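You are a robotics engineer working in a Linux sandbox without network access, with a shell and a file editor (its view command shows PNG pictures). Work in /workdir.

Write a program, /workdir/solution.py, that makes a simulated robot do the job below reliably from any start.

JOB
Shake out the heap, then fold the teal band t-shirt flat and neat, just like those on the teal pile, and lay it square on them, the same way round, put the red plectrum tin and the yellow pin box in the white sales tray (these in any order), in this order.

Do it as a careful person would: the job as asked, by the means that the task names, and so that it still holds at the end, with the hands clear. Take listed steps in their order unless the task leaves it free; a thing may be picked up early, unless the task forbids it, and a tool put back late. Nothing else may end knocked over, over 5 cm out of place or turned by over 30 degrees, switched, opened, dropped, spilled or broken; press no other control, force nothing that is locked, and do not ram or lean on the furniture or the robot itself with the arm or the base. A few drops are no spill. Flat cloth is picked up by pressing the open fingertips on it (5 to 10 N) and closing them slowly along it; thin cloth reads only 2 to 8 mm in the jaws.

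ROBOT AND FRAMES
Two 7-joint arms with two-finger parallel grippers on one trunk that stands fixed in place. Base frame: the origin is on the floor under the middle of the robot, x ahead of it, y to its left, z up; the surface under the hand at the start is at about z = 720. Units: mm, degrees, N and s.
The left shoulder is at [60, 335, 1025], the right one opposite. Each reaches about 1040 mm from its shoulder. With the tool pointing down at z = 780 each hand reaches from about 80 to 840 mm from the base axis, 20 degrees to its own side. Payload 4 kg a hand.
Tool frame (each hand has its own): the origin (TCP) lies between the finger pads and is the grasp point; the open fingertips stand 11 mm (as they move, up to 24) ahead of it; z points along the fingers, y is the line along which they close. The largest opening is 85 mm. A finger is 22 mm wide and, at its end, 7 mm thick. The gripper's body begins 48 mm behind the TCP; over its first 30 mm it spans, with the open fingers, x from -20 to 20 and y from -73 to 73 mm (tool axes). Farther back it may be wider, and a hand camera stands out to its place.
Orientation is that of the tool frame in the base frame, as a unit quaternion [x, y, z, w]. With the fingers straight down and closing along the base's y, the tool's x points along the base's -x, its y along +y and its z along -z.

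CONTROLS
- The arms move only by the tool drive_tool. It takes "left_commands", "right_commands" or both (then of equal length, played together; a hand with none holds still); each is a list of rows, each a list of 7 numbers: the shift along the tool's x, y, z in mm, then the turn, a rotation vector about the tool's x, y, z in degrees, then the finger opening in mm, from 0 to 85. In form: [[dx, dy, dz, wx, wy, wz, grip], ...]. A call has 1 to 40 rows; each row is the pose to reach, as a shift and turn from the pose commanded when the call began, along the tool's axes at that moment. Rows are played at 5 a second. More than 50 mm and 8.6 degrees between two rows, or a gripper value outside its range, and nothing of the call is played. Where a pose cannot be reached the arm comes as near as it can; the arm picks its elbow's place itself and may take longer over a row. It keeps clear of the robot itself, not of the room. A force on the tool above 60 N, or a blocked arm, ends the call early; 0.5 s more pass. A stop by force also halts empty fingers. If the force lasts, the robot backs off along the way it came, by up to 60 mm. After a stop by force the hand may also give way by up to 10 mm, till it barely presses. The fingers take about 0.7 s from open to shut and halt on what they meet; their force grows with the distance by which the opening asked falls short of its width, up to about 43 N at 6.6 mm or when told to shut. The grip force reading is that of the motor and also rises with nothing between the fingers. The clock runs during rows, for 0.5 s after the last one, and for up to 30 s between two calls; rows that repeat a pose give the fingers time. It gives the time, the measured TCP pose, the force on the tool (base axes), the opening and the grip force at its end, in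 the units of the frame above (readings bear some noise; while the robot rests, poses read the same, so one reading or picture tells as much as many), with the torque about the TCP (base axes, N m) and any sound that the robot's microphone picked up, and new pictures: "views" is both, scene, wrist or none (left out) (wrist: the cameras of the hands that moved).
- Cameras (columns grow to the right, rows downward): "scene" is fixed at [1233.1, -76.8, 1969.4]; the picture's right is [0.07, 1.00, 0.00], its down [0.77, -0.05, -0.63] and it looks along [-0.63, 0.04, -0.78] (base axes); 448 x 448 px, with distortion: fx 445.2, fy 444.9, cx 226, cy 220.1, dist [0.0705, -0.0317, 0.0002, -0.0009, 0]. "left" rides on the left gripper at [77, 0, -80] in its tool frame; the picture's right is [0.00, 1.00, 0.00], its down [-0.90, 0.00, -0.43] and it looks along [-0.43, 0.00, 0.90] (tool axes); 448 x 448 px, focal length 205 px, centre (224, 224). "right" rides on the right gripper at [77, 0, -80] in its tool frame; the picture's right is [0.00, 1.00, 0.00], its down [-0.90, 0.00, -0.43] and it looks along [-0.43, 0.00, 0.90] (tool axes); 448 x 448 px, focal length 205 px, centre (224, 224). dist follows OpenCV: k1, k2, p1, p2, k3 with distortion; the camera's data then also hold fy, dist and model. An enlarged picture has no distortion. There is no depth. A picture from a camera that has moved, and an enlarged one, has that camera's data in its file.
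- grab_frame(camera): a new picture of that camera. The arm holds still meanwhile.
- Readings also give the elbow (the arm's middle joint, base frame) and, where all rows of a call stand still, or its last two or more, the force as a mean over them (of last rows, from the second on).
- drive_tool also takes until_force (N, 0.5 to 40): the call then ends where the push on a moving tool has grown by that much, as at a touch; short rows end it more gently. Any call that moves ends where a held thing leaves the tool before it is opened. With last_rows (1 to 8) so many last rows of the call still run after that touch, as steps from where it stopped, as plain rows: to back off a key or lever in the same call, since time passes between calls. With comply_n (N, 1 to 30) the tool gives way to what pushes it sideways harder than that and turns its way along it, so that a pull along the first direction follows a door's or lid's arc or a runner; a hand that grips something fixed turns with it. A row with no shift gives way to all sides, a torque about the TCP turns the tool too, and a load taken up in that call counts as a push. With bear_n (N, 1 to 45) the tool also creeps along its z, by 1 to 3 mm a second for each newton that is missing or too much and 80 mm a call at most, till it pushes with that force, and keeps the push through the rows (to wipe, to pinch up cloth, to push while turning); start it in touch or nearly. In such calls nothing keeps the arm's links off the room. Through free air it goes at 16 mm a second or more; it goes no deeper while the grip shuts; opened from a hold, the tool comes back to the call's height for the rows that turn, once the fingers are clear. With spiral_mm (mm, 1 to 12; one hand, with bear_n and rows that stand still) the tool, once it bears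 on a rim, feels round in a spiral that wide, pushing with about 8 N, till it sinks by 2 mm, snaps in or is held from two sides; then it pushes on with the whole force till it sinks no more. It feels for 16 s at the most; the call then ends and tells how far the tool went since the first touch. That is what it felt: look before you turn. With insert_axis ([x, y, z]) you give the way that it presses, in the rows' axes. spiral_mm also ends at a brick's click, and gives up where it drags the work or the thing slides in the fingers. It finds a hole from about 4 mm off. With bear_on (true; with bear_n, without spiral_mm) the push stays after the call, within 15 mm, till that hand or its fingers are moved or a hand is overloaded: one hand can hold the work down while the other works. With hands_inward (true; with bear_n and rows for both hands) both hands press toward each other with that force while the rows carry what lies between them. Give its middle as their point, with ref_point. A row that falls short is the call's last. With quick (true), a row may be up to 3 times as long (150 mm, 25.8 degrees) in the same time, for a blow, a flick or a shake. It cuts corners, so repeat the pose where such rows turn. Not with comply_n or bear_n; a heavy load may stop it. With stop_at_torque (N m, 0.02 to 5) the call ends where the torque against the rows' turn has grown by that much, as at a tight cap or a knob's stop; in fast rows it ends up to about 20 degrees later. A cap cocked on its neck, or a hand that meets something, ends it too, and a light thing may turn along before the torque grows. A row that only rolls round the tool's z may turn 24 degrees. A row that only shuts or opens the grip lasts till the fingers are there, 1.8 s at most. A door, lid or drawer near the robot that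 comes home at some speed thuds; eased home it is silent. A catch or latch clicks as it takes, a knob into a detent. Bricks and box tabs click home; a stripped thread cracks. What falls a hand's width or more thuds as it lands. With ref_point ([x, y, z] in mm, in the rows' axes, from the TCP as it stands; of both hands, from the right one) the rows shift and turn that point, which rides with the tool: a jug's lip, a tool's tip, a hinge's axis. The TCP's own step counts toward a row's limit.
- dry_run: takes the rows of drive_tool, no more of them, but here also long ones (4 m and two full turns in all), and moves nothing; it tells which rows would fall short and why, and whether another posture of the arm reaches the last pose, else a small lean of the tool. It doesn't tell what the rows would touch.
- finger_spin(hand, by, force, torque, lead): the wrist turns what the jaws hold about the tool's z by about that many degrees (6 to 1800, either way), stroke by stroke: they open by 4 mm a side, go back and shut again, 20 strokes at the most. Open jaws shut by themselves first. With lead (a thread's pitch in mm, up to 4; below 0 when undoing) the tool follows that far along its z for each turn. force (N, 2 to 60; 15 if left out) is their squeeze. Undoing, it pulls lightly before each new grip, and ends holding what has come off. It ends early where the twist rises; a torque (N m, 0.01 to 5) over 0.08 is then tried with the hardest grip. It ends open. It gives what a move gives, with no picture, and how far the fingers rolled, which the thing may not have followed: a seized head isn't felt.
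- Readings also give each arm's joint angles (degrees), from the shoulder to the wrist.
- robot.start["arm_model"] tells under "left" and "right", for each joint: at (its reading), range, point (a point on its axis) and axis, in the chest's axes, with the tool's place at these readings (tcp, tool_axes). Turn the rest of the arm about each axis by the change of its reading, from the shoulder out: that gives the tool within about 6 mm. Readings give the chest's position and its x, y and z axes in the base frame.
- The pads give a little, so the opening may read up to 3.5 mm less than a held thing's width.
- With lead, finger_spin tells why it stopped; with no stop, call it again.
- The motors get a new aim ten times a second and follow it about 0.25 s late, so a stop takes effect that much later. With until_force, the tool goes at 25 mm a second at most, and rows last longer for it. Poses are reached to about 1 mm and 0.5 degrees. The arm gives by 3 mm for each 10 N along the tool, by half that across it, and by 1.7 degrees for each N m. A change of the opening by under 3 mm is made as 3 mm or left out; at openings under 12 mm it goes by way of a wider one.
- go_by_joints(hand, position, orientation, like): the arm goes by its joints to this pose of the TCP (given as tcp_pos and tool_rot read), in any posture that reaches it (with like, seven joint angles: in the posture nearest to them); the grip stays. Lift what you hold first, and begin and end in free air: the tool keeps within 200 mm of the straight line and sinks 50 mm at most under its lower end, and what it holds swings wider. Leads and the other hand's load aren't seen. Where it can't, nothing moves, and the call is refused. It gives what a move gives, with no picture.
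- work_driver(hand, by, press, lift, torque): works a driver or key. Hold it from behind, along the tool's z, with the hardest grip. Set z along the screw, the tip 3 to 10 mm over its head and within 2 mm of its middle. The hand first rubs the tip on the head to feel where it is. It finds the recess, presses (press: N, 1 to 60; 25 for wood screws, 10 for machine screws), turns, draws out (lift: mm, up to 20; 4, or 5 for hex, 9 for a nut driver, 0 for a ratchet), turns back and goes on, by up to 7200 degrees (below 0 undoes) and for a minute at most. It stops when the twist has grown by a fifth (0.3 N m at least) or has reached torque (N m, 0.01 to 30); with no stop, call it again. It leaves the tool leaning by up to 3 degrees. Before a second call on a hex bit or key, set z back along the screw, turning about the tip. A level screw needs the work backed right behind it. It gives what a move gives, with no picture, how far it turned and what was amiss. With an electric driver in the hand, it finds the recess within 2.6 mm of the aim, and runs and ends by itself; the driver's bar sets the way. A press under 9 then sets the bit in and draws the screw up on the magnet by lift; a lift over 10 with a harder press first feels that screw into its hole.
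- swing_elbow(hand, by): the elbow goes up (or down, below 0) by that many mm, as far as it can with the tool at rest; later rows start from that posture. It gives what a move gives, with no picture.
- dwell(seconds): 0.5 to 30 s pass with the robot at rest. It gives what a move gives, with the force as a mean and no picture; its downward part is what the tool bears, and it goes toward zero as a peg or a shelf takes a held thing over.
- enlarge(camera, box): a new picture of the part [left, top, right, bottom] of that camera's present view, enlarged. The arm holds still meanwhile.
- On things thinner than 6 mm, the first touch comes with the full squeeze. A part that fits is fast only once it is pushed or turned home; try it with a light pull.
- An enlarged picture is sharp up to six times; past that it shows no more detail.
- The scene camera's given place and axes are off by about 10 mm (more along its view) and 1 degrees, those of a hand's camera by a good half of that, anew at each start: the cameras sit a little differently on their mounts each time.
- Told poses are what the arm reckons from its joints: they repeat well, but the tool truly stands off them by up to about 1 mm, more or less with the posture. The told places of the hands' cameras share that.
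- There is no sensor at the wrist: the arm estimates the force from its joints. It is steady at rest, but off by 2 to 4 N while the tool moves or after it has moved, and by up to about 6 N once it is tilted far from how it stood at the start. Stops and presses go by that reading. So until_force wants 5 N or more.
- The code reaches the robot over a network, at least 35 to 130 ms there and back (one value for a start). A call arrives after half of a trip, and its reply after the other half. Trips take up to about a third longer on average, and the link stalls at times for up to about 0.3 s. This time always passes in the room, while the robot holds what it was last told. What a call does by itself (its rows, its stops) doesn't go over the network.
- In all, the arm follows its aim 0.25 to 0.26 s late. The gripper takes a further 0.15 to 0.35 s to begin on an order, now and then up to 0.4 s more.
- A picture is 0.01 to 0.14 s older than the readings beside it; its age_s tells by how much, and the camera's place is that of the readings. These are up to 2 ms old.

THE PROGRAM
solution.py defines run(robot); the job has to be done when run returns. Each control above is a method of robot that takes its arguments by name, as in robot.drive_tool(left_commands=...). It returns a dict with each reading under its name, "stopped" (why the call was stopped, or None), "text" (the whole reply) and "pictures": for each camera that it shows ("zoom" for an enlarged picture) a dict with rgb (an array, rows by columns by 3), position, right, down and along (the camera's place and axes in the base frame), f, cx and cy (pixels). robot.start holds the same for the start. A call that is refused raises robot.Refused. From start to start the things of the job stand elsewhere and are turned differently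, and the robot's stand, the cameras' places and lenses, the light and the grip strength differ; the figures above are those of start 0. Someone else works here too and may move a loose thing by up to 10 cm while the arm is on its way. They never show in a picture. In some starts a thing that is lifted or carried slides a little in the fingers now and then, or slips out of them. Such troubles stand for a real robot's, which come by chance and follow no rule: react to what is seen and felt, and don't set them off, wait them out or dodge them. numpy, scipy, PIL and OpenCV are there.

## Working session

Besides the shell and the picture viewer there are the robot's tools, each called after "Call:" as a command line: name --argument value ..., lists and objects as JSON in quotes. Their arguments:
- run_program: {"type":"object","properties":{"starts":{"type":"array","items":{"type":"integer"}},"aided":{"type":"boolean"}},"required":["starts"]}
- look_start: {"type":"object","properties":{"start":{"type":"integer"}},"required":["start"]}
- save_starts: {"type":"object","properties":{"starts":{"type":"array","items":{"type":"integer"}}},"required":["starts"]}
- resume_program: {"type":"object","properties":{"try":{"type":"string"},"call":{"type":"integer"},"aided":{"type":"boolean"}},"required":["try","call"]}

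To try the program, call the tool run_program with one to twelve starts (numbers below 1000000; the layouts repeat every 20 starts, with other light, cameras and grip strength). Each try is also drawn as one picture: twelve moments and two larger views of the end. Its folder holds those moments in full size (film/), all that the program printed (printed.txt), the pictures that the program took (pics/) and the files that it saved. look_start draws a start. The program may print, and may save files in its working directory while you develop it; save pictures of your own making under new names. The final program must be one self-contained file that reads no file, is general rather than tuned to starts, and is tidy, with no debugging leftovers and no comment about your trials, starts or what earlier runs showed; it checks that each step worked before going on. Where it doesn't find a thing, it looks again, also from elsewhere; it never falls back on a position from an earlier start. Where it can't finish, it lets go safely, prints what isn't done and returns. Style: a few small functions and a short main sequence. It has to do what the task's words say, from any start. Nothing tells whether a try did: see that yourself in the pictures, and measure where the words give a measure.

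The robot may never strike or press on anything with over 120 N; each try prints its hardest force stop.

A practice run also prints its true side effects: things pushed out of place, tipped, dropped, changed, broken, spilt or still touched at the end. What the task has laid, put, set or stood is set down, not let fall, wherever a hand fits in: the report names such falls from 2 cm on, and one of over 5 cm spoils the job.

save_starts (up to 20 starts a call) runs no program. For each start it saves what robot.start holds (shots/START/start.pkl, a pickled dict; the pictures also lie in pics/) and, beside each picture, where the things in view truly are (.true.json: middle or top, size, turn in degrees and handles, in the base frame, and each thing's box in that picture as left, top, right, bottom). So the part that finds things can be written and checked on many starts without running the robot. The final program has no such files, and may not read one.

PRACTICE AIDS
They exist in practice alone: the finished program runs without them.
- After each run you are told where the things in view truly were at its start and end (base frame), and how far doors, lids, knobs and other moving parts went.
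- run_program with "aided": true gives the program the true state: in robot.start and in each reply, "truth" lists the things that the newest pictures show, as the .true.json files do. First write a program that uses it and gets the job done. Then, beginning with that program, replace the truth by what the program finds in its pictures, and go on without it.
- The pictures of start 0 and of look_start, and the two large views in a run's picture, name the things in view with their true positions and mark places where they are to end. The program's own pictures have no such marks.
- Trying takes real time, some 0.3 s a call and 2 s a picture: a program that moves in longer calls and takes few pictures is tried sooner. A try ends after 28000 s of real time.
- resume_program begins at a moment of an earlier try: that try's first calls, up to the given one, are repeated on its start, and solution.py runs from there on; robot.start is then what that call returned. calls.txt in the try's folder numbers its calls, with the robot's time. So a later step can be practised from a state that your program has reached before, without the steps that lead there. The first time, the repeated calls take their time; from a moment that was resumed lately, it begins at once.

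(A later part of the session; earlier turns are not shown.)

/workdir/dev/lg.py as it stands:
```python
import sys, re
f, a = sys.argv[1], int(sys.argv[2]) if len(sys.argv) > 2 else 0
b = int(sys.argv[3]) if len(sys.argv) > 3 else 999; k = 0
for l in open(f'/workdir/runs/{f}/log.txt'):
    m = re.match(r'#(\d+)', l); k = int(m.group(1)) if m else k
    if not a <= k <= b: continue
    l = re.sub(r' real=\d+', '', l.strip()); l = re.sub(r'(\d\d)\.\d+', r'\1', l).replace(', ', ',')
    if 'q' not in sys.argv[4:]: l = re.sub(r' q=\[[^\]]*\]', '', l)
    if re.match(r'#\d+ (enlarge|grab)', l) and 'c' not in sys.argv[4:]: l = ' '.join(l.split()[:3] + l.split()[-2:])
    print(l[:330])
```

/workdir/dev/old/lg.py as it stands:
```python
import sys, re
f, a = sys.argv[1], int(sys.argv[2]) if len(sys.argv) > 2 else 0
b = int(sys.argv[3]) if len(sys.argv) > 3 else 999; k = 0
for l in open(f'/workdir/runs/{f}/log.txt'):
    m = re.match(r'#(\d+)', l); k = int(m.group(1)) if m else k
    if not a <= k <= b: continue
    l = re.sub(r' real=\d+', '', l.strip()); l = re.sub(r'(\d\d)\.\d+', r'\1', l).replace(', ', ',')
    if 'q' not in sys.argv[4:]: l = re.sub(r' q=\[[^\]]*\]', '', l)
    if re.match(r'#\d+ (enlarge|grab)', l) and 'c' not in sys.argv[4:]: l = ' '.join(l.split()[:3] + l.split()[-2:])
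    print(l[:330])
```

Call:
run_program --starts '[16,36,0,5,18,9]' --aided true

```text
start 16: the program ran to its end; ended at 168 s after 86 calls; force stops 0; side effects: none; picture: runs/046_start16/film.png
truly, at the start (base frame, mm): teal band t-shirt middle [641.0, -167.0, 751.0], its own corners (two of the hem, then the upper outer ends) [[592.0, -214.0, 722.0], [633.0, -171.0, 722.0], [732.0, -217.0, 721.0], [550.0, -148.0, 721.0]], the middle of its top edge [722.0, -106.0, 722.0], 20% lying open; red plectrum tin middle [33.0, -784.0, 758.0], turned -126.0 degrees; tray top [-22.0, -872.0, 752.0], turned -126.0 degrees; yellow pin box middle [75.0, -730.0, 759.0], turned -126.0 degrees; folded teal t-shirt middle [146.0, -918.0, 800.0], turned -126.0 degrees; folded teal t-shirt middle [158.0, -914.0, 779.0], turned -124.0 degrees; white sales tray middle [-22.0, -872.0, 756.0], turned -126.0 degrees; folded teal t-shirt middle [150.0, -916.0, 758.0], turned -127.0 degrees; black merch board middle [110.0, -891.0, 734.0], turned -126.0 degrees
truly, at the end (base frame, mm): teal band t-shirt middle [491.0, -591.0, 726.0], its own corners (two of the hem, then the upper outer ends) [[689.0, -578.0, 741.0], [578.0, -840.0, 726.0], [305.0, -687.0, 721.0], [507.0, -424.0, 721.0]], the middle of its top edge [343.0, -474.0, 722.0], 81% lying open; red plectrum tin middle [33.0, -784.0, 758.0], turned -126.0 degrees; tray top [-22.0, -872.0, 752.0], turned -126.0 degrees; yellow pin box middle [75.0, -730.0, 759.0], turned -126.0 degrees
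truly, parts that move: badge press plunger slides from 0 (shut) to 31 (open) mm: -0 at the start, -0 to -0 on the way, -0 at the end; badge die slide slides from 0 (shut) to 100 (open) mm: 0 at the start, 0 to 0 on the way, 0 at the end
The shirt has to be begun again, as the left hand does not reach the cloth.
Not done: the shirt is not folded and on the pile.

start 36: the program ran to its end; ended at 163 s after 85 calls; force stops 0; side effects: none; picture: runs/046_start36/film.png
truly, at the start (base frame, mm): teal band t-shirt middle [641.0, -167.0, 751.0], its own corners (two of the hem, then the upper outer ends) [[592.0, -214.0, 722.0], [633.0, -171.0, 722.0], [732.0, -216.0, 721.0], [551.0, -148.0, 721.0]], the middle of its top edge [722.0, -106.0, 722.0], 20% lying open; red plectrum tin middle [33.0, -784.0, 758.0], turned -126.0 degrees; tray top [-22.0, -872.0, 752.0], turned -126.0 degrees; yellow pin box middle [75.0, -730.0, 759.0], turned -126.0 degrees; folded teal t-shirt middle [146.0, -918.0, 800.0], turned -125.0 degrees; folded teal t-shirt middle [158.0, -914.0, 779.0], turned -124.0 degrees; white sales tray middle [-22.0, -872.0, 756.0], turned -126.0 degrees; folded teal t-shirt middle [151.0, -916.0, 758.0], turned -127.0 degrees; black merch board middle [110.0, -891.0, 734.0], turned -126.0 degrees
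truly, at the end (base frame, mm): teal band t-shirt middle [493.0, -590.0, 726.0], its own corners (two of the hem, then the upper outer ends) [[695.0, -572.0, 730.0], [587.0, -831.0, 728.0], [317.0, -646.0, 721.0], [509.0, -416.0, 721.0]], the middle of its top edge [341.0, -481.0, 722.0], 80% lying open; red plectrum tin middle [33.0, -784.0, 758.0], turned -126.0 degrees; tray top [-22.0, -872.0, 752.0], turned -126.0 degrees; yellow pin box middle [75.0, -730.0, 759.0], turned -126.0 degrees
truly, parts that move: badge press plunger slides from 0 (shut) to 31 (open) mm: -0 at the start, -0 to -0 on the way, -0 at the end; badge die slide slides from 0 (shut) to 100 (open) mm: 0 at the start, 0 to 0 on the way, 0 at the end; tester test button slides from 0 (shut) to 3 (open) mm: -0 at the start, -0 to -0 on the way, -0 at the end
The shirt has to be begun again, as the left hand does not reach the cloth.
Not done: the shirt is not folded and on the pile.

start 0: the program ran to its end; ended at 255 s after 133 calls; force stops 0; side effects: none; picture: runs/046_start0/film.png
truly, at the start (base frame, mm): teal band t-shirt middle [496.0, 383.0, 751.0], its own corners (two of the hem, then the upper outer ends) [[521.0, 320.0, 722.0], [497.0, 374.0, 721.0], [577.0, 446.0, 721.0], [444.0, 307.0, 721.0]], the middle of its top edge [472.0, 482.0, 722.0], 20% lying open; red plectrum tin middle [440.0, -403.0, 758.0], turned -90.0 degrees; tray top [446.0, -507.0, 752.0], turned -90.0 degrees; yellow pin box middle [443.0, -335.0, 759.0], turned -90.0 degrees; folded teal t-shirt middle [610.0, -447.0, 800.0], turned -90.0 degrees; folded teal t-shirt middle [617.0, -441.0, 779.0], turned -89.0 degrees; folded teal t-shirt middle [610.0, -450.0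, 758.0], turned -92.0 degrees; black merch board middle [564.0, -446.0, 734.0], turned -90.0 degrees; white sales tray middle [446.0, -507.0, 756.0], turned -90.0 degrees; blue lead plug middle [670.0, 247.0, 727.0], turned -178.0 degrees; blue lead plug middle [740.0, 247.0, 727.0], turned -1.0 degrees; blue jack lead middle [706.0, 400.0, 724.0]; red lead plug middle [820.0, 247.0, 727.0], turned -1.0 degrees
truly, at the end (base frame, mm): teal band t-shirt middle [607.0, -6.0, 723.0], its own corners (two of the hem, then the upper outer ends) [[832.0, 157.0, 722.0], [836.0, -159.0, 722.0], [475.0, -203.0, 728.0], [490.0, 230.0, 727.0]], the middle of its top edge [413.0, -13.0, 722.0], 94% lying open; red plectrum tin middle [440.0, -403.0, 758.0], turned -90.0 degrees; tray top [446.0, -507.0, 752.0], turned -90.0 degrees; yellow pin box middle [443.0, -335.0, 759.0], turned -90.0 degrees; blue lead plug middle [670.0, 247.0, 727.0], turned -177.0 degrees

start 5: the program ran to its end; ended at 203 s after 103 calls; force stops 0; side effects: none; picture: runs/046_start5/film.png
truly, at the start (base frame, mm): teal band t-shirt middle [669.0, 402.0, 751.0], its own corners (two of the hem, then the upper outer ends) [[669.0, 334.0, 722.0], [667.0, 393.0, 721.0], [768.0, 433.0, 721.0], [593.0, 350.0, 721.0]], the middle of its top edge [681.0, 502.0, 722.0], 21% lying open; red plectrum tin middle [672.0, -451.0, 758.0], turned -93.0 degrees; tray top [674.0, -555.0, 752.0], turned -93.0 degrees; yellow pin box middle [678.0, -383.0, 759.0], turned -93.0 degrees; white sales tray middle [674.0, -555.0, 756.0], turned -93.0 degrees
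truly, at the end (base frame, mm): teal band t-shirt middle [843.0, 19.0, 725.0], its own corners (two of the hem, then the upper outer ends) [[1041.0, 151.0, 750.0], [1029.0, -128.0, 737.0], [705.0, -131.0, 728.0], [721.0, 170.0, 737.0]], the middle of its top edge [651.0, 24.0, 722.0], 82% lying open; red plectrum tin middle [672.0, -451.0, 758.0], turned -93.0 degrees; tray top [674.0, -555.0, 752.0], turned -93.0 degrees; yellow pin box middle [678.0, -383.0, 759.0], turned -93.0 degrees; white sales tray middle [674.0, -555.0, 756.0], turned -93.0 degrees
truly, parts that move: badge die slide slides from 0 (shut) to 100 (open) mm: 0 at the start, 0 to 0 on the way, 0 at the end; tester test button slides from 0 (shut) to 3 (open) mm: -0 at the start, -0 to -0 on the way, -0 at the end
The shirt has to be begun again, as the left hand does not reach the cloth.
Not done: the shirt is not folded and on the pile.

start 18: the program ran to its end; ended at 155 s after 77 calls; force stops 0; side effects: none; picture: runs/046_start18/film.png
truly, at the start (base frame, mm): teal band t-shirt middle [327.0, 638.0, 751.0], its own corners (two of the hem, then the upper outer ends) [[326.0, 571.0, 722.0], [325.0, 629.0, 721.0], [427.0, 667.0, 721.0], [250.0, 588.0, 721.0]], the middle of its top edge [342.0, 738.0, 722.0], 20% lying open; red plectrum tin middle [308.0, -187.0, 758.0], turned -96.0 degrees; tray top [304.0, -292.0, 752.0], turned -96.0 degrees; yellow pin box middle [318.0, -120.0, 759.0], turned -96.0 degrees; folded teal t-shirt middle [473.0, -248.0, 800.0], turned -96.0 degrees; folded teal t-shirt middle [478.0, -248.0, 779.0], turned -95.0 degrees; folded teal t-shirt middle [472.0, -256.0, 758.0], turned -98.0 degrees; black merch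 board middle [428.0, -243.0, 734.0], turned -96.0 degrees; blue lead plug middle [520.0, 497.0, 727.0], turned -178.0 degrees; white sales tray middle [304.0, -292.0, 756.0], turned -96.0 degrees; blue lead plug middle [590.0, 497.0, 727.0], turned -1.0 degrees; blue jack lead middle [556.0, 650.0, 724.0]; red lead plug middle [670.0, 497.0, 727.0], turned -1.0 degrees
truly, at the end (base frame, mm): teal band t-shirt middle [459.0, 178.0, 730.0], its own corners (two of the hem, then the upper outer ends) [[467.0, 44.0, 732.0], [458.0, 321.0, 738.0], [376.0, 321.0, 735.0], [348.0, -9.0, 734.0]], the middle of its top edge [332.0, 199.0, 722.0], 55% lying open; red plectrum tin middle [308.0, -187.0, 758.0], turned -96.0 degrees; tray top [304.0, -292.0, 752.0], turned -96.0 degrees; yellow pin box middle [318.0, -120.0, 759.0], turned -96.0 degrees; badge press plunger middle [770.0, -540.0, 857.0], slid to -0.0 (shut 0.0, open 31.0); folded teal t-shirt middle [473.0, -248.0, 800.0], turned -96.0 degrees; folded teal t-shirt middle [478.0, -248.0, 779.0], turned -95.0 degrees; blue jack lead middle [556.0, 650.0, 724.0]; folded teal t-shirt middle [472.0, -256.0, 758.0], turned -98.0 degrees; blue lead plug middle [520.0, 497.0, 727.0], turned -178.0 degrees; black merch board middle [428.0, -243.0, 734.0], turned -96.0 degrees
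truly, parts that move: badge press plunger slides from 0 (shut) to 31 (open) mm: -0 at the start, -0 to -0 on the way, -0 at the end
The shirt has to be begun again, as a hand stopped 80 mm short.
Not done: the shirt is not folded and on the pile.

start 9: the program ran to its end; ended at 228 s after 118 calls; force stops 0; side effects: none; picture: runs/046_start9/film.png
truly, at the start (base frame, mm): teal band t-shirt middle [371.0, 114.0, 751.0], its own corners (two of the hem, then the upper outer ends) [[374.0, 46.0, 722.0], [369.0, 105.0, 721.0], [469.0, 148.0, 721.0], [297.0, 59.0, 721.0]], the middle of its top edge [380.0, 214.0, 722.0], 20% lying open; red plectrum tin middle [378.0, -721.0, 758.0], turned -74.0 degrees; tray top [414.0, -818.0, 752.0], turned -74.0 degrees; yellow pin box middle [361.0, -654.0, 759.0], turned -74.0 degrees; folded teal t-shirt middle [553.0, -714.0, 800.0], turned -73.0 degrees; folded teal t-shirt middle [558.0, -706.0, 779.0], turned -72.0 degrees; blue lead plug middle [570.0, -53.0, 727.0], turned -178.0 degrees; folded teal t-shirt middle [554.0, -712.0, 758.0], turned -75.0 degrees; black merch board middle [509.0, -726.0, 734.0], turned -74.0 degrees; blue lead plug middle [640.0, -53.0, 727.0], turned -1.0 degrees; white sales tray middle [414.0, -818.0, 756.0], turned -74.0 degrees; blue jack lead middle [606.0, 100.0, 724.0]; red lead plug middle [720.0, -53.0, 727.0], turned -1.0 degrees
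truly, at the end (base frame, mm): teal band t-shirt middle [464.0, -246.0, 744.0], its own corners (two of the hem, then the upper outer ends) [[532.0, -141.0, 743.0], [483.0, -407.0, 746.0], [480.0, -424.0, 723.0], [433.0, -118.0, 721.0]], the middle of its top edge [476.0, -226.0, 722.0], 26% lying open; red plectrum tin middle [378.0, -721.0, 758.0], turned -74.0 degrees; tray top [414.0, -818.0, 752.0], turned -74.0 degrees; yellow pin box middle [361.0, -654.0, 759.0], turned -74.0 degrees; folded teal t-shirt middle [553.0, -714.0, 800.0], turned -73.0 degrees; folded teal t-shirt middle [558.0, -706.0, 779.0], turned -72.0 degrees; folded teal t-shirt middle [555.0, -712.0, 758.0], turned -75.0 degrees; white sales tray middle [414.0, -818.0, 756.0], turned -74.0 degrees; black merch board middle [509.0, -726.0, 734.0], turned -74.0 degrees
The shirt has to be begun again, as a hand stopped 296 mm short.
Not done: the shirt is not folded and on the pile.
```

```bash
cd /workdir; python dev/show.py 046_start16,046_start36,046_start0,046_start5,046_start18,046_start9 8 200 0 'lay_flat'; python dev/lg.py 046_start16 45 | grep -v "enlarge" | cut -c1-230
```

```text
#45 t=77 n=3 r [337,-435,746] F[0.5,-1.2,2.4] o=36 @shake_out/string_out/pinch_tips/pinch
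#46 t=78 n=3 r [338,-435,744] F[-0.7,-0.5,8.4] o=36 @shake_out/string_out/pinch_tips/pinch
#47 t=81 n=9 r [338,-435,746] F[0.8,-0.4,7.7] o=4.0 @shake_out/string_out/pinch_tips/pinch
#48 t=83 n=10 l [451,-359,1139] F[-0.4,-1.1,-1.9] o=4.0 r [272,-746,1140] F[0.2,0.4,-0.5] o=4.0 @shake_out/spread
#49 t=87 n=10 l [451,-359,1141] F[-1.2,-1.7,-1.7] o=4.0 r [272,-748,1140] F[-1.0,-0.5,-0.6] o=4.0 @shake_out/spread/shake
#51 t=91 n=12 l [355,-324,801] F[-1.3,-1.0,0.0] o=4.0 r [176,-710,803] F[0.1,0.9,0.2] o=4.0 @shake_out/spread
#52 t=94 n=6 l [356,-322,875] F[-2.2,-1.7,-0.9] o=36 r [176,-710,878] F[0.0,0.0,-2.3] o=36 @shake_out/spread/let_go
#53 t=98 n=9 l [510,450,1126] F[0.2,0.0,0.2] o=84 r [495,-931,1121] F[-0.1,0.9,0.1] o=85 @shake_out/spread/let_go/ease
#54 t=102 n=0 r [498,-930,1120] F[-1.3,0.1,-0.1] o=85 @shake_out/spread/let_go/ease/untwist
#55 t=106 n=9 l [413,-352,1074] F[-1.6,0.7,-0.2] o=84 r [274,-648,1066] F[-0.3,-0.2,0.6] o=85 @lay_flat/look
likeness 1.01 [-1.  0.]
flat False [ 199. -500.] -20 print False
#58 t=110 n=4 l [530,-475,742] F[-1.8,0.2,0.3] o=36 r [451,-740,745] F[-1.0,-0.8,-0.2] o=36 @lay_flat/lay_from_hem/lay_from_hem/lift_by_hem/pinch
#59 t=112 n=3 l [531,-478,742] F[-3.3,3.0,4.5] o=36 r [450,-740,744] F[1.2,-0.8,8.5] o=36 @lay_flat/lay_from_hem/lay_from_hem/lift_by_hem/pinch
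#60 t=115 n=9 l [531,-483,742] F[-3.7,0.8,8.3] o=4.0 r [450,-739,746] F[0.9,2.7,10] o=4.8 @lay_flat/lay_from_hem/lay_from_hem/lift_by_hem/pinch
#61 t=117 n=3 l [489,-458,863] F[-2.0,-3.8,-3.2] o=4.0 r [393,-717,860] F[0.9,0.4,0.0] o=4.8 @lay_flat/lay_from_hem/lay_from_hem/lift_by_hem
#62 t=119 n=1 l [489,-459,861] F[-2.5,-1.5,-2.0] o=4.0 r [393,-717,860] F[1.0,0.3,0.0] o=4.8 @lay_flat/lay_from_hem/lay_from_hem/lift_by_hem/arrive
#63 t=119 n=1 l [484,-459,869] F[-0.6,-1.6,-1.4] o=4.0 r [394,-718,866] F[1.1,0.5,-0.5] o=4.8 @lay_flat/lay_from_hem/lay_from_hem/lift_by_hem/arrive
#64 t=122 n=7 l [385,-410,1215] F[-2.0,-4.3,-0.4] o=4.0 r [278,-664,1222] F[0.3,1.4,0.5] o=4.8 @lay_flat/lay_from_hem/lay_from_hem
#65 t=124 n=10 l [386,-411,1215] F[-1.3,-2.6,-1.5] o=4.0 r [278,-664,1221] F[0.8,1.3,0.6] o=4.8 @lay_flat/lay_from_hem/lay_from_hem/shake
#67 t=128 n=15 l [424,-432,960] F[-1.0,-2.1,-1.0] o=4.0 r [316,-687,962] F[0.6,1.8,-0.7] o=4.8 @lay_flat/lay_from_hem/lay_from_hem
#68 t=131 n=12 l [544,-511,752] F[-1.1,-2.2,-2.3] o=4.0 r [553,-799,764] F[-0.7,1.4,0.9] o=4.8 @lay_flat/lay_from_hem/lay_from_hem/lay_by_far_hand
#69 t=133 n=6 l [544,-509,819] F[-1.8,-0.4,-4.2] o=36 r [553,-799,839] F[-0.7,-1.6,-0.6] o=36 @lay_flat/lay_from_hem/lay_from_hem/lay_by_far_hand/let_go
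#70 t=136 n=5 l [411,-354,1072] F[-0.6,-0.2,0.5] o=85 r [274,-649,1065] F[-0.4,-1.1,0.2] o=85 @lay_flat/lay_from_hem/lay_from_hem/lay_by_far_hand/look
#73 t=139 n=9 l [510,453,1124] F[-2.0,-0.7,-1.1] o=85 @lay_flat/lay_from_hem/lay_from_hem/lay_by_far_hand/pinch
#74 t=141 n=5 r [558,-499,748] F[-0.8,-0.4,1.6] o=36 @lay_flat/lay_from_hem/lay_from_hem/lay_by_far_hand/pinch
#75 t=142 n=3 r [558,-501,747] F[-0.7,-0.5,6.7] o=36 @lay_flat/lay_from_hem/lay_from_hem/lay_by_far_hand/pinch
#76 t=146 n=9 r [558,-501,748] F[-1.1,0.0,8.9] o=4.0 @lay_flat/lay_from_hem/lay_from_hem/lay_by_far_hand/pinch
#77 t=149 n=8 r [665,-552,756] F[-0.5,-0.4,0.0] o=4.0 @lay_flat/lay_from_hem/lay_from_hem/lay_by_far_hand
#78 t=151 n=6 r [665,-553,832] F[-0.3,0.1,0.0] o=36 @lay_flat/lay_from_hem/lay_from_hem/lay_by_far_hand/let_go
#79 t=154 n=9 l [413,-353,1071] F[-1.9,-0.8,-1.5] o=85 r [273,-649,1065] F[0.5,-1.0,-1.0] o=84 @lay_flat/look
likeness 0.97 [-1.  0.]
flat False [ 342. -476.] -37 print False
PRINT The shirt has to be begun again,as the left hand does not reach the cloth.
#82 t=158 n=5 l [410,-352,1139] F[-2.8,-0.6,-2.2] o=50 r [271,-645,1134] F[-1.7,0.7,-1.8] o=49 @set_down
#83 t=162 n=10 l [514,452,1120] F[-1.6,0.3,0.7] o=85 r [498,-930,1121] F[-1.2,0.6,-0.3] o=84 @set_down/withdraw
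PRINT Not done: the shirt is not folded and on the pile.
#84 t=165 n=5 l [509,452,1190] F[-0.6,-1.2,-0.5] o=50 r [497,-928,1190] F[0.0,-0.3,0.0] o=49 @set_down
#85 t=166 n=3 l [511,452,1123] F[-2.0,-1.7,-1.0] o=85 r [498,-930,1121] F[0.1,1.1,0.8] o=84 @set_down/withdraw
#86 t=168 n=2 l [511,453,1123] F[-3.1,-1.1,-0.4] o=85 r [498,-930,1117] F[-1.5,0.2,-1.0] o=84 @withdraw
```

View /workdir/v/b.png

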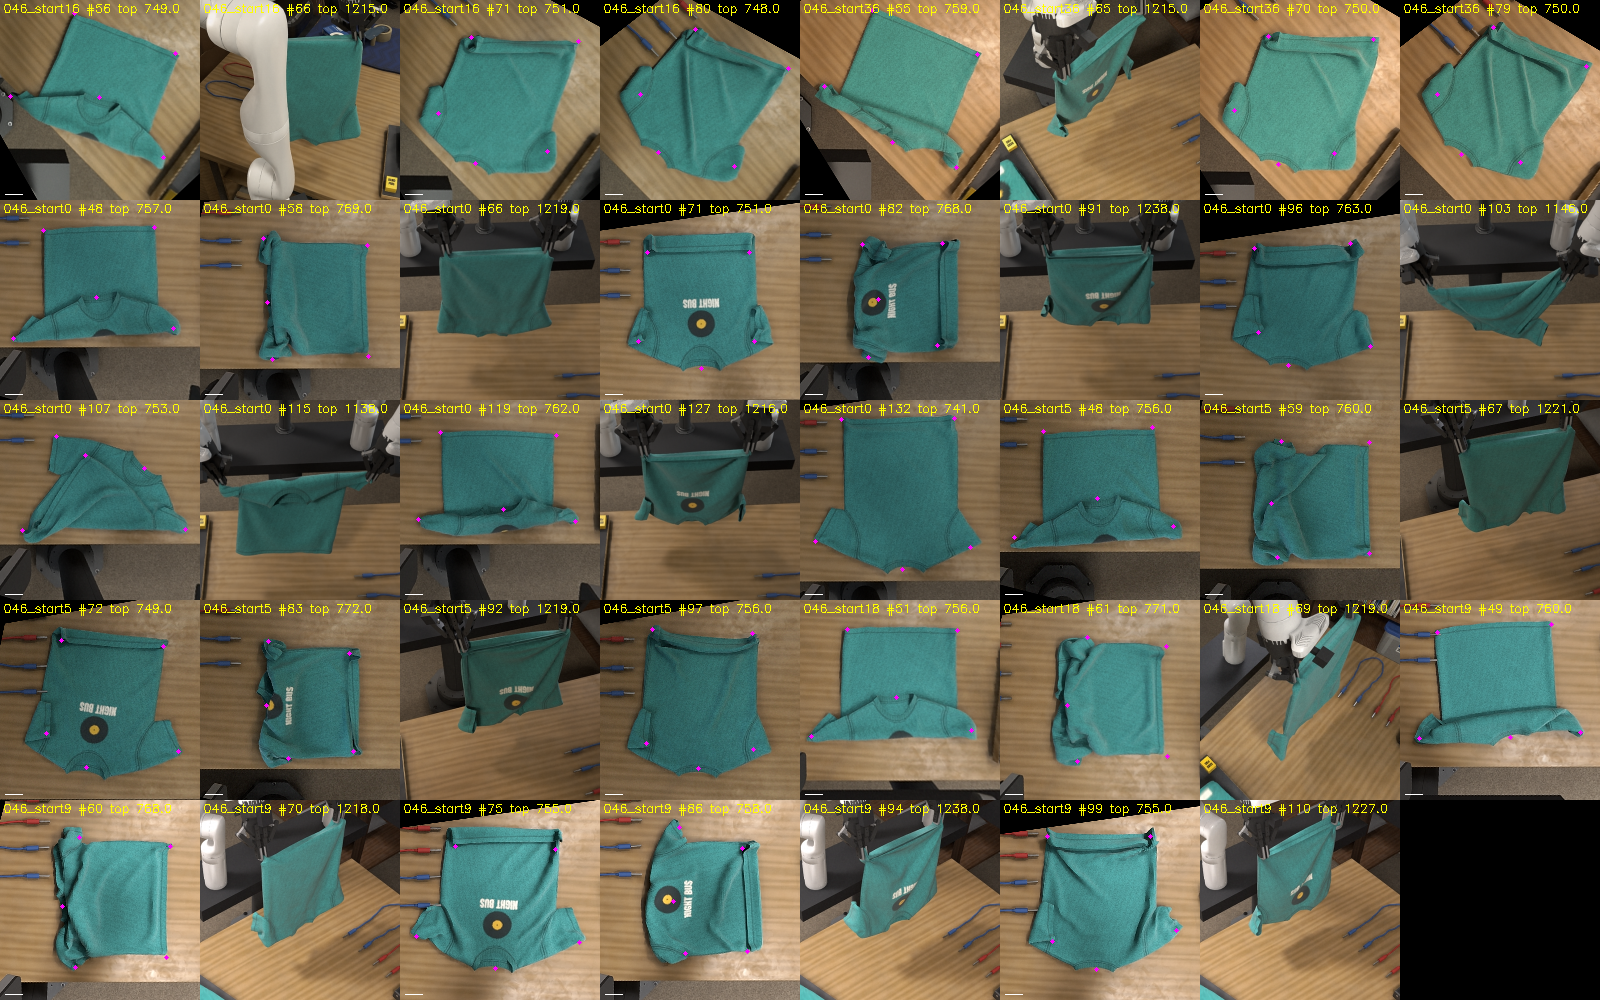

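```bash
cd /workdir; python dev/show.py 046_start16,046_start36 3 520 0 'lay_flat.*look'; for r in 16 36; do python dev/lg.py 046_start$r 0 999 c | grep "enlarge left.*lay_flat\|^table" | cut -c1-230; done; python dev/lg.py 046_start18 62 72 q| cut -c1-330;  python dev/lg.py 046_start9 108 116 q| cut -c1-330
```

```text
table 719 [ 226. -439.] -44 work [ 229. -499.] pile [ 140. -913.] -34 [214. 186.] 808 board [ 115. -896.] [316. 265.] shift [147. 318.]
#56 enlarge left [[571,-476,729],[459,-759,726],[167,-726,721],[338,-298,693]] [334,-546,726] 0.72 749 @lay_flat/look
#71 enlarge left [[579,-516,740],[568,-816,726],[261,-728,721],[366,-425,721]] [225,-527,722] 0.84 751 @lay_flat/lay_from_hem/lay_from_hem/lay_by_far_hand/look
#80 enlarge left [[689,-578,741],[578,-840,726],[305,-687,721],[507,-424,721]] [343,-474,722] 0.81 748 @lay_flat/look
table 719 [ 266. -401.] -46 work [ 232. -496.] pile [ 140. -913.] -34 [210. 182.] 807 board [ 114. -894.] [310. 261.] shift [159. 323.]
#55 enlarge left [[586,-473,722],[462,-768,726],[147,-707,721],[373,-339,736]] [216,-529,736] 0.72 759 @lay_flat/look
#70 enlarge left [[575,-511,733],[566,-804,728],[248,-695,721],[369,-415,721]] [216,-539,722] 0.83 750 @lay_flat/lay_from_hem/lay_from_hem/lay_by_far_hand/look
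#79 enlarge left [[695,-572,730],[587,-831,728],[317,-646,721],[509,-416,721]] [341,-481,722] 0.8 750 @lay_flat/look
#62 enlarge right 771 @lay_flat/lay_from_hem/turn_round/look
likeness 1.01 [0. 1.]
#63 t=121 n=6 l [377,40,745] F[-0.1,0.3,1.1] o=36 q=[30,45,-19,109,27,30,21] r [647,43,748] F[0.7,-0.1,-0.8] o=35 q=[23,76,-39,36,39,76,47] @lay_flat/lay_from_hem/turn_round/lay_from_hem/lay_from_hem/lift_by_hem/pinch
#64 t=122 n=3 l [378,40,744] F[-0.2,0.3,7.3] o=36 q=[30,45,-18,110,27,30,20] r [648,43,745] F[-0.6,-0.7,8.2] o=36 q=[23,76,-39,36,39,76,47] @lay_flat/lay_from_hem/turn_round/lay_from_hem/lay_from_hem/lift_by_hem/pinch
#65 t=125 n=9 l [380,40,746] F[2.9,1.1,8.5] o=5.0 q=[30,44,-18,110,27,30,20] r [647,44,746] F[-3.5,-0.8,7.4] o=4.0 q=[23,76,-39,37,39,75,47] @lay_flat/lay_from_hem/turn_round/lay_from_hem/lay_from_hem/lift_by_hem/pinch
#66 t=127 n=3 l [376,99,863] F[1.6,-0.9,-0.5] o=2.9 q=[15,29,-29,111,19,45,33] r [643,101,859] F[-1.2,1.2,-0.2] o=4.0 q=[28,69,-39,30,37,81,46] @lay_flat/lay_from_hem/turn_round/lay_from_hem/lay_from_hem/lift_by_hem
#67 t=130 n=8 l [452,321,1221] F[0.3,-3.7,-1.2] o=2.9 q=[-68,29,-115,80,40,94,142] r [453,44,1222] F[-0.1,2.1,0.1] o=4.0 q=[40,21,-6,51,3,90,-44] @lay_flat/lay_from_hem/turn_round/lay_from_hem/lay_from_hem
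#68 t=133 n=10 l [453,322,1222] F[-1.0,-2.6,-1.9] o=2.9 q=[-68,29,-115,80,40,93,142] r [454,44,1221] F[-1.5,0.9,1.6] o=4.0 q=[40,21,-6,51,3,90,-44] @lay_flat/lay_from_hem/turn_round/lay_from_hem/lay_from_hem/shake
#69 enlarge scene 1219 @lay_flat/lay_from_hem/turn_round/lay_from_hem/lay_from_hem/snap
#70 t=140 n=17 l [393,323,1020] F[-0.7,-3.5,-0.8] o=2.9 q=[-84,4,-86,112,4,58,175] r [399,48,1015] F[0.8,2.2,0.6] o=4.0 q=[43,27,-6,77,2,73,-48] !left hand out of reach,approached as far as the arm can: row 15 (row 15: joint 7 at its end (1 is at the shoulder); short by 8.0 mm and 1.0 degrees) @lay_flat/lay_from_hem/turn_round/l
#71 t=140 n=1 l [392,323,1020] F[-0.7,-3.7,-0.8] o=2.9 q=[-84,4,-86,112,4,58,175] r [399,48,1015] F[0.4,3.5,-0.3] o=4.0 q=[43,27,-6,77,2,74,-48] @lay_flat/lay_from_hem/turn_round/lay_from_hem/lay_from_hem/arrive
PRINT The shirt has to be begun again,as a hand stopped 80 mm short.
#72 t=143 n=6 l [492,314,793] F[-0.5,-2.4,-0.6] o=2.9 q=[-28,48,-47,107,47,48,135] r [491,53,795] F[0.6,0.7,1.4] o=4.0 q=[40,51,-4,76,4,54,-43] @set_down
#108 t=207 n=8 l [458,-130,1221] F[1.5,-3.9,-0.2] o=4.0 q=[66,34,51,35,-34,100,-36] r [452,-395,1221] F[1.1,2.2,0.4] o=3.1 q=[-80,25,-110,79,36,91,-24] @lay_flat/lay_from_hem/lay_from_hem
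#109 t=209 n=10 l [459,-130,1222] F[0.8,-3.1,0.7] o=4.0 q=[64,34,47,34,-32,99,-36] r [451,-395,1222] F[-0.1,2.8,-0.4] o=3.1 q=[-80,25,-110,78,35,91,-23] @lay_flat/lay_from_hem/lay_from_hem/shake
#110 enlarge scene 1227 @lay_flat/lay_from_hem/lay_from_hem/snap
#111 t=212 n=17 l [305,-126,1223] F[2.4,-3.8,-0.2] o=4.0 q=[90,19,48,58,-19,91,-47] r [309,-389,1213] F[-0.8,2.7,-1.4] o=3.1 q=[-107,46,-176,124,60,91,-64] !right hand out of reach,approached as far as the arm can: row 4 (row 4: joint 3 at its end (1 is at the shoulder); short by 26 mm and 7.0 degrees) @lay_flat/lay_from_hem/lay
#112 t=213 n=1 l [305,-126,1222] F[2.4,-3.7,-0.4] o=4.0 q=[90,19,48,58,-20,91,-47] r [309,-388,1213] F[-0.8,2.6,-1.4] o=3.1 q=[-107,46,-176,124,60,91,-64] @lay_flat/lay_from_hem/lay_from_hem/arrive
PRINT The shirt has to be begun again,as a hand stopped 296 mm short.
#113 t=216 n=12 l [496,-137,796] F[1.5,-2.3,1.4] o=4.0 q=[63,62,39,60,-37,69,-25] r [489,-396,792] F[1.3,0.8,1.1] o=3.1 q=[-49,64,-73,106,68,68,-51] @set_down
#114 t=219 n=5 l [494,-136,862] F[1.5,0.8,-0.4] o=29 q=[62,58,40,56,-34,77,-27] r [488,-396,861] F[0.7,0.4,0.2] o=28 q=[-51,58,-79,103,60,74,-47] @set_down
#115 t=222 n=7 l [512,452,1123] F[1.0,-1.2,-0.4] o=84 q=[22,22,58,74,-20,88,18] r [505,-819,1123] F[1.3,-0.9,0.2] o=84 q=[-60,53,-75,26,63,104,-14] @set_down/withdraw
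PRINT Not done: the shirt is not folded and on the pile.
#116 t=225 n=5 l [507,451,1192] F[0.5,0.1,0.0] o=49 q=[28,13,59,72,-15,86,13] r [503,-817,1192] F[-2.1,-1.0,-0.2] o=49 q=[-61,47,-75,27,62,101,-14] @set_down
```

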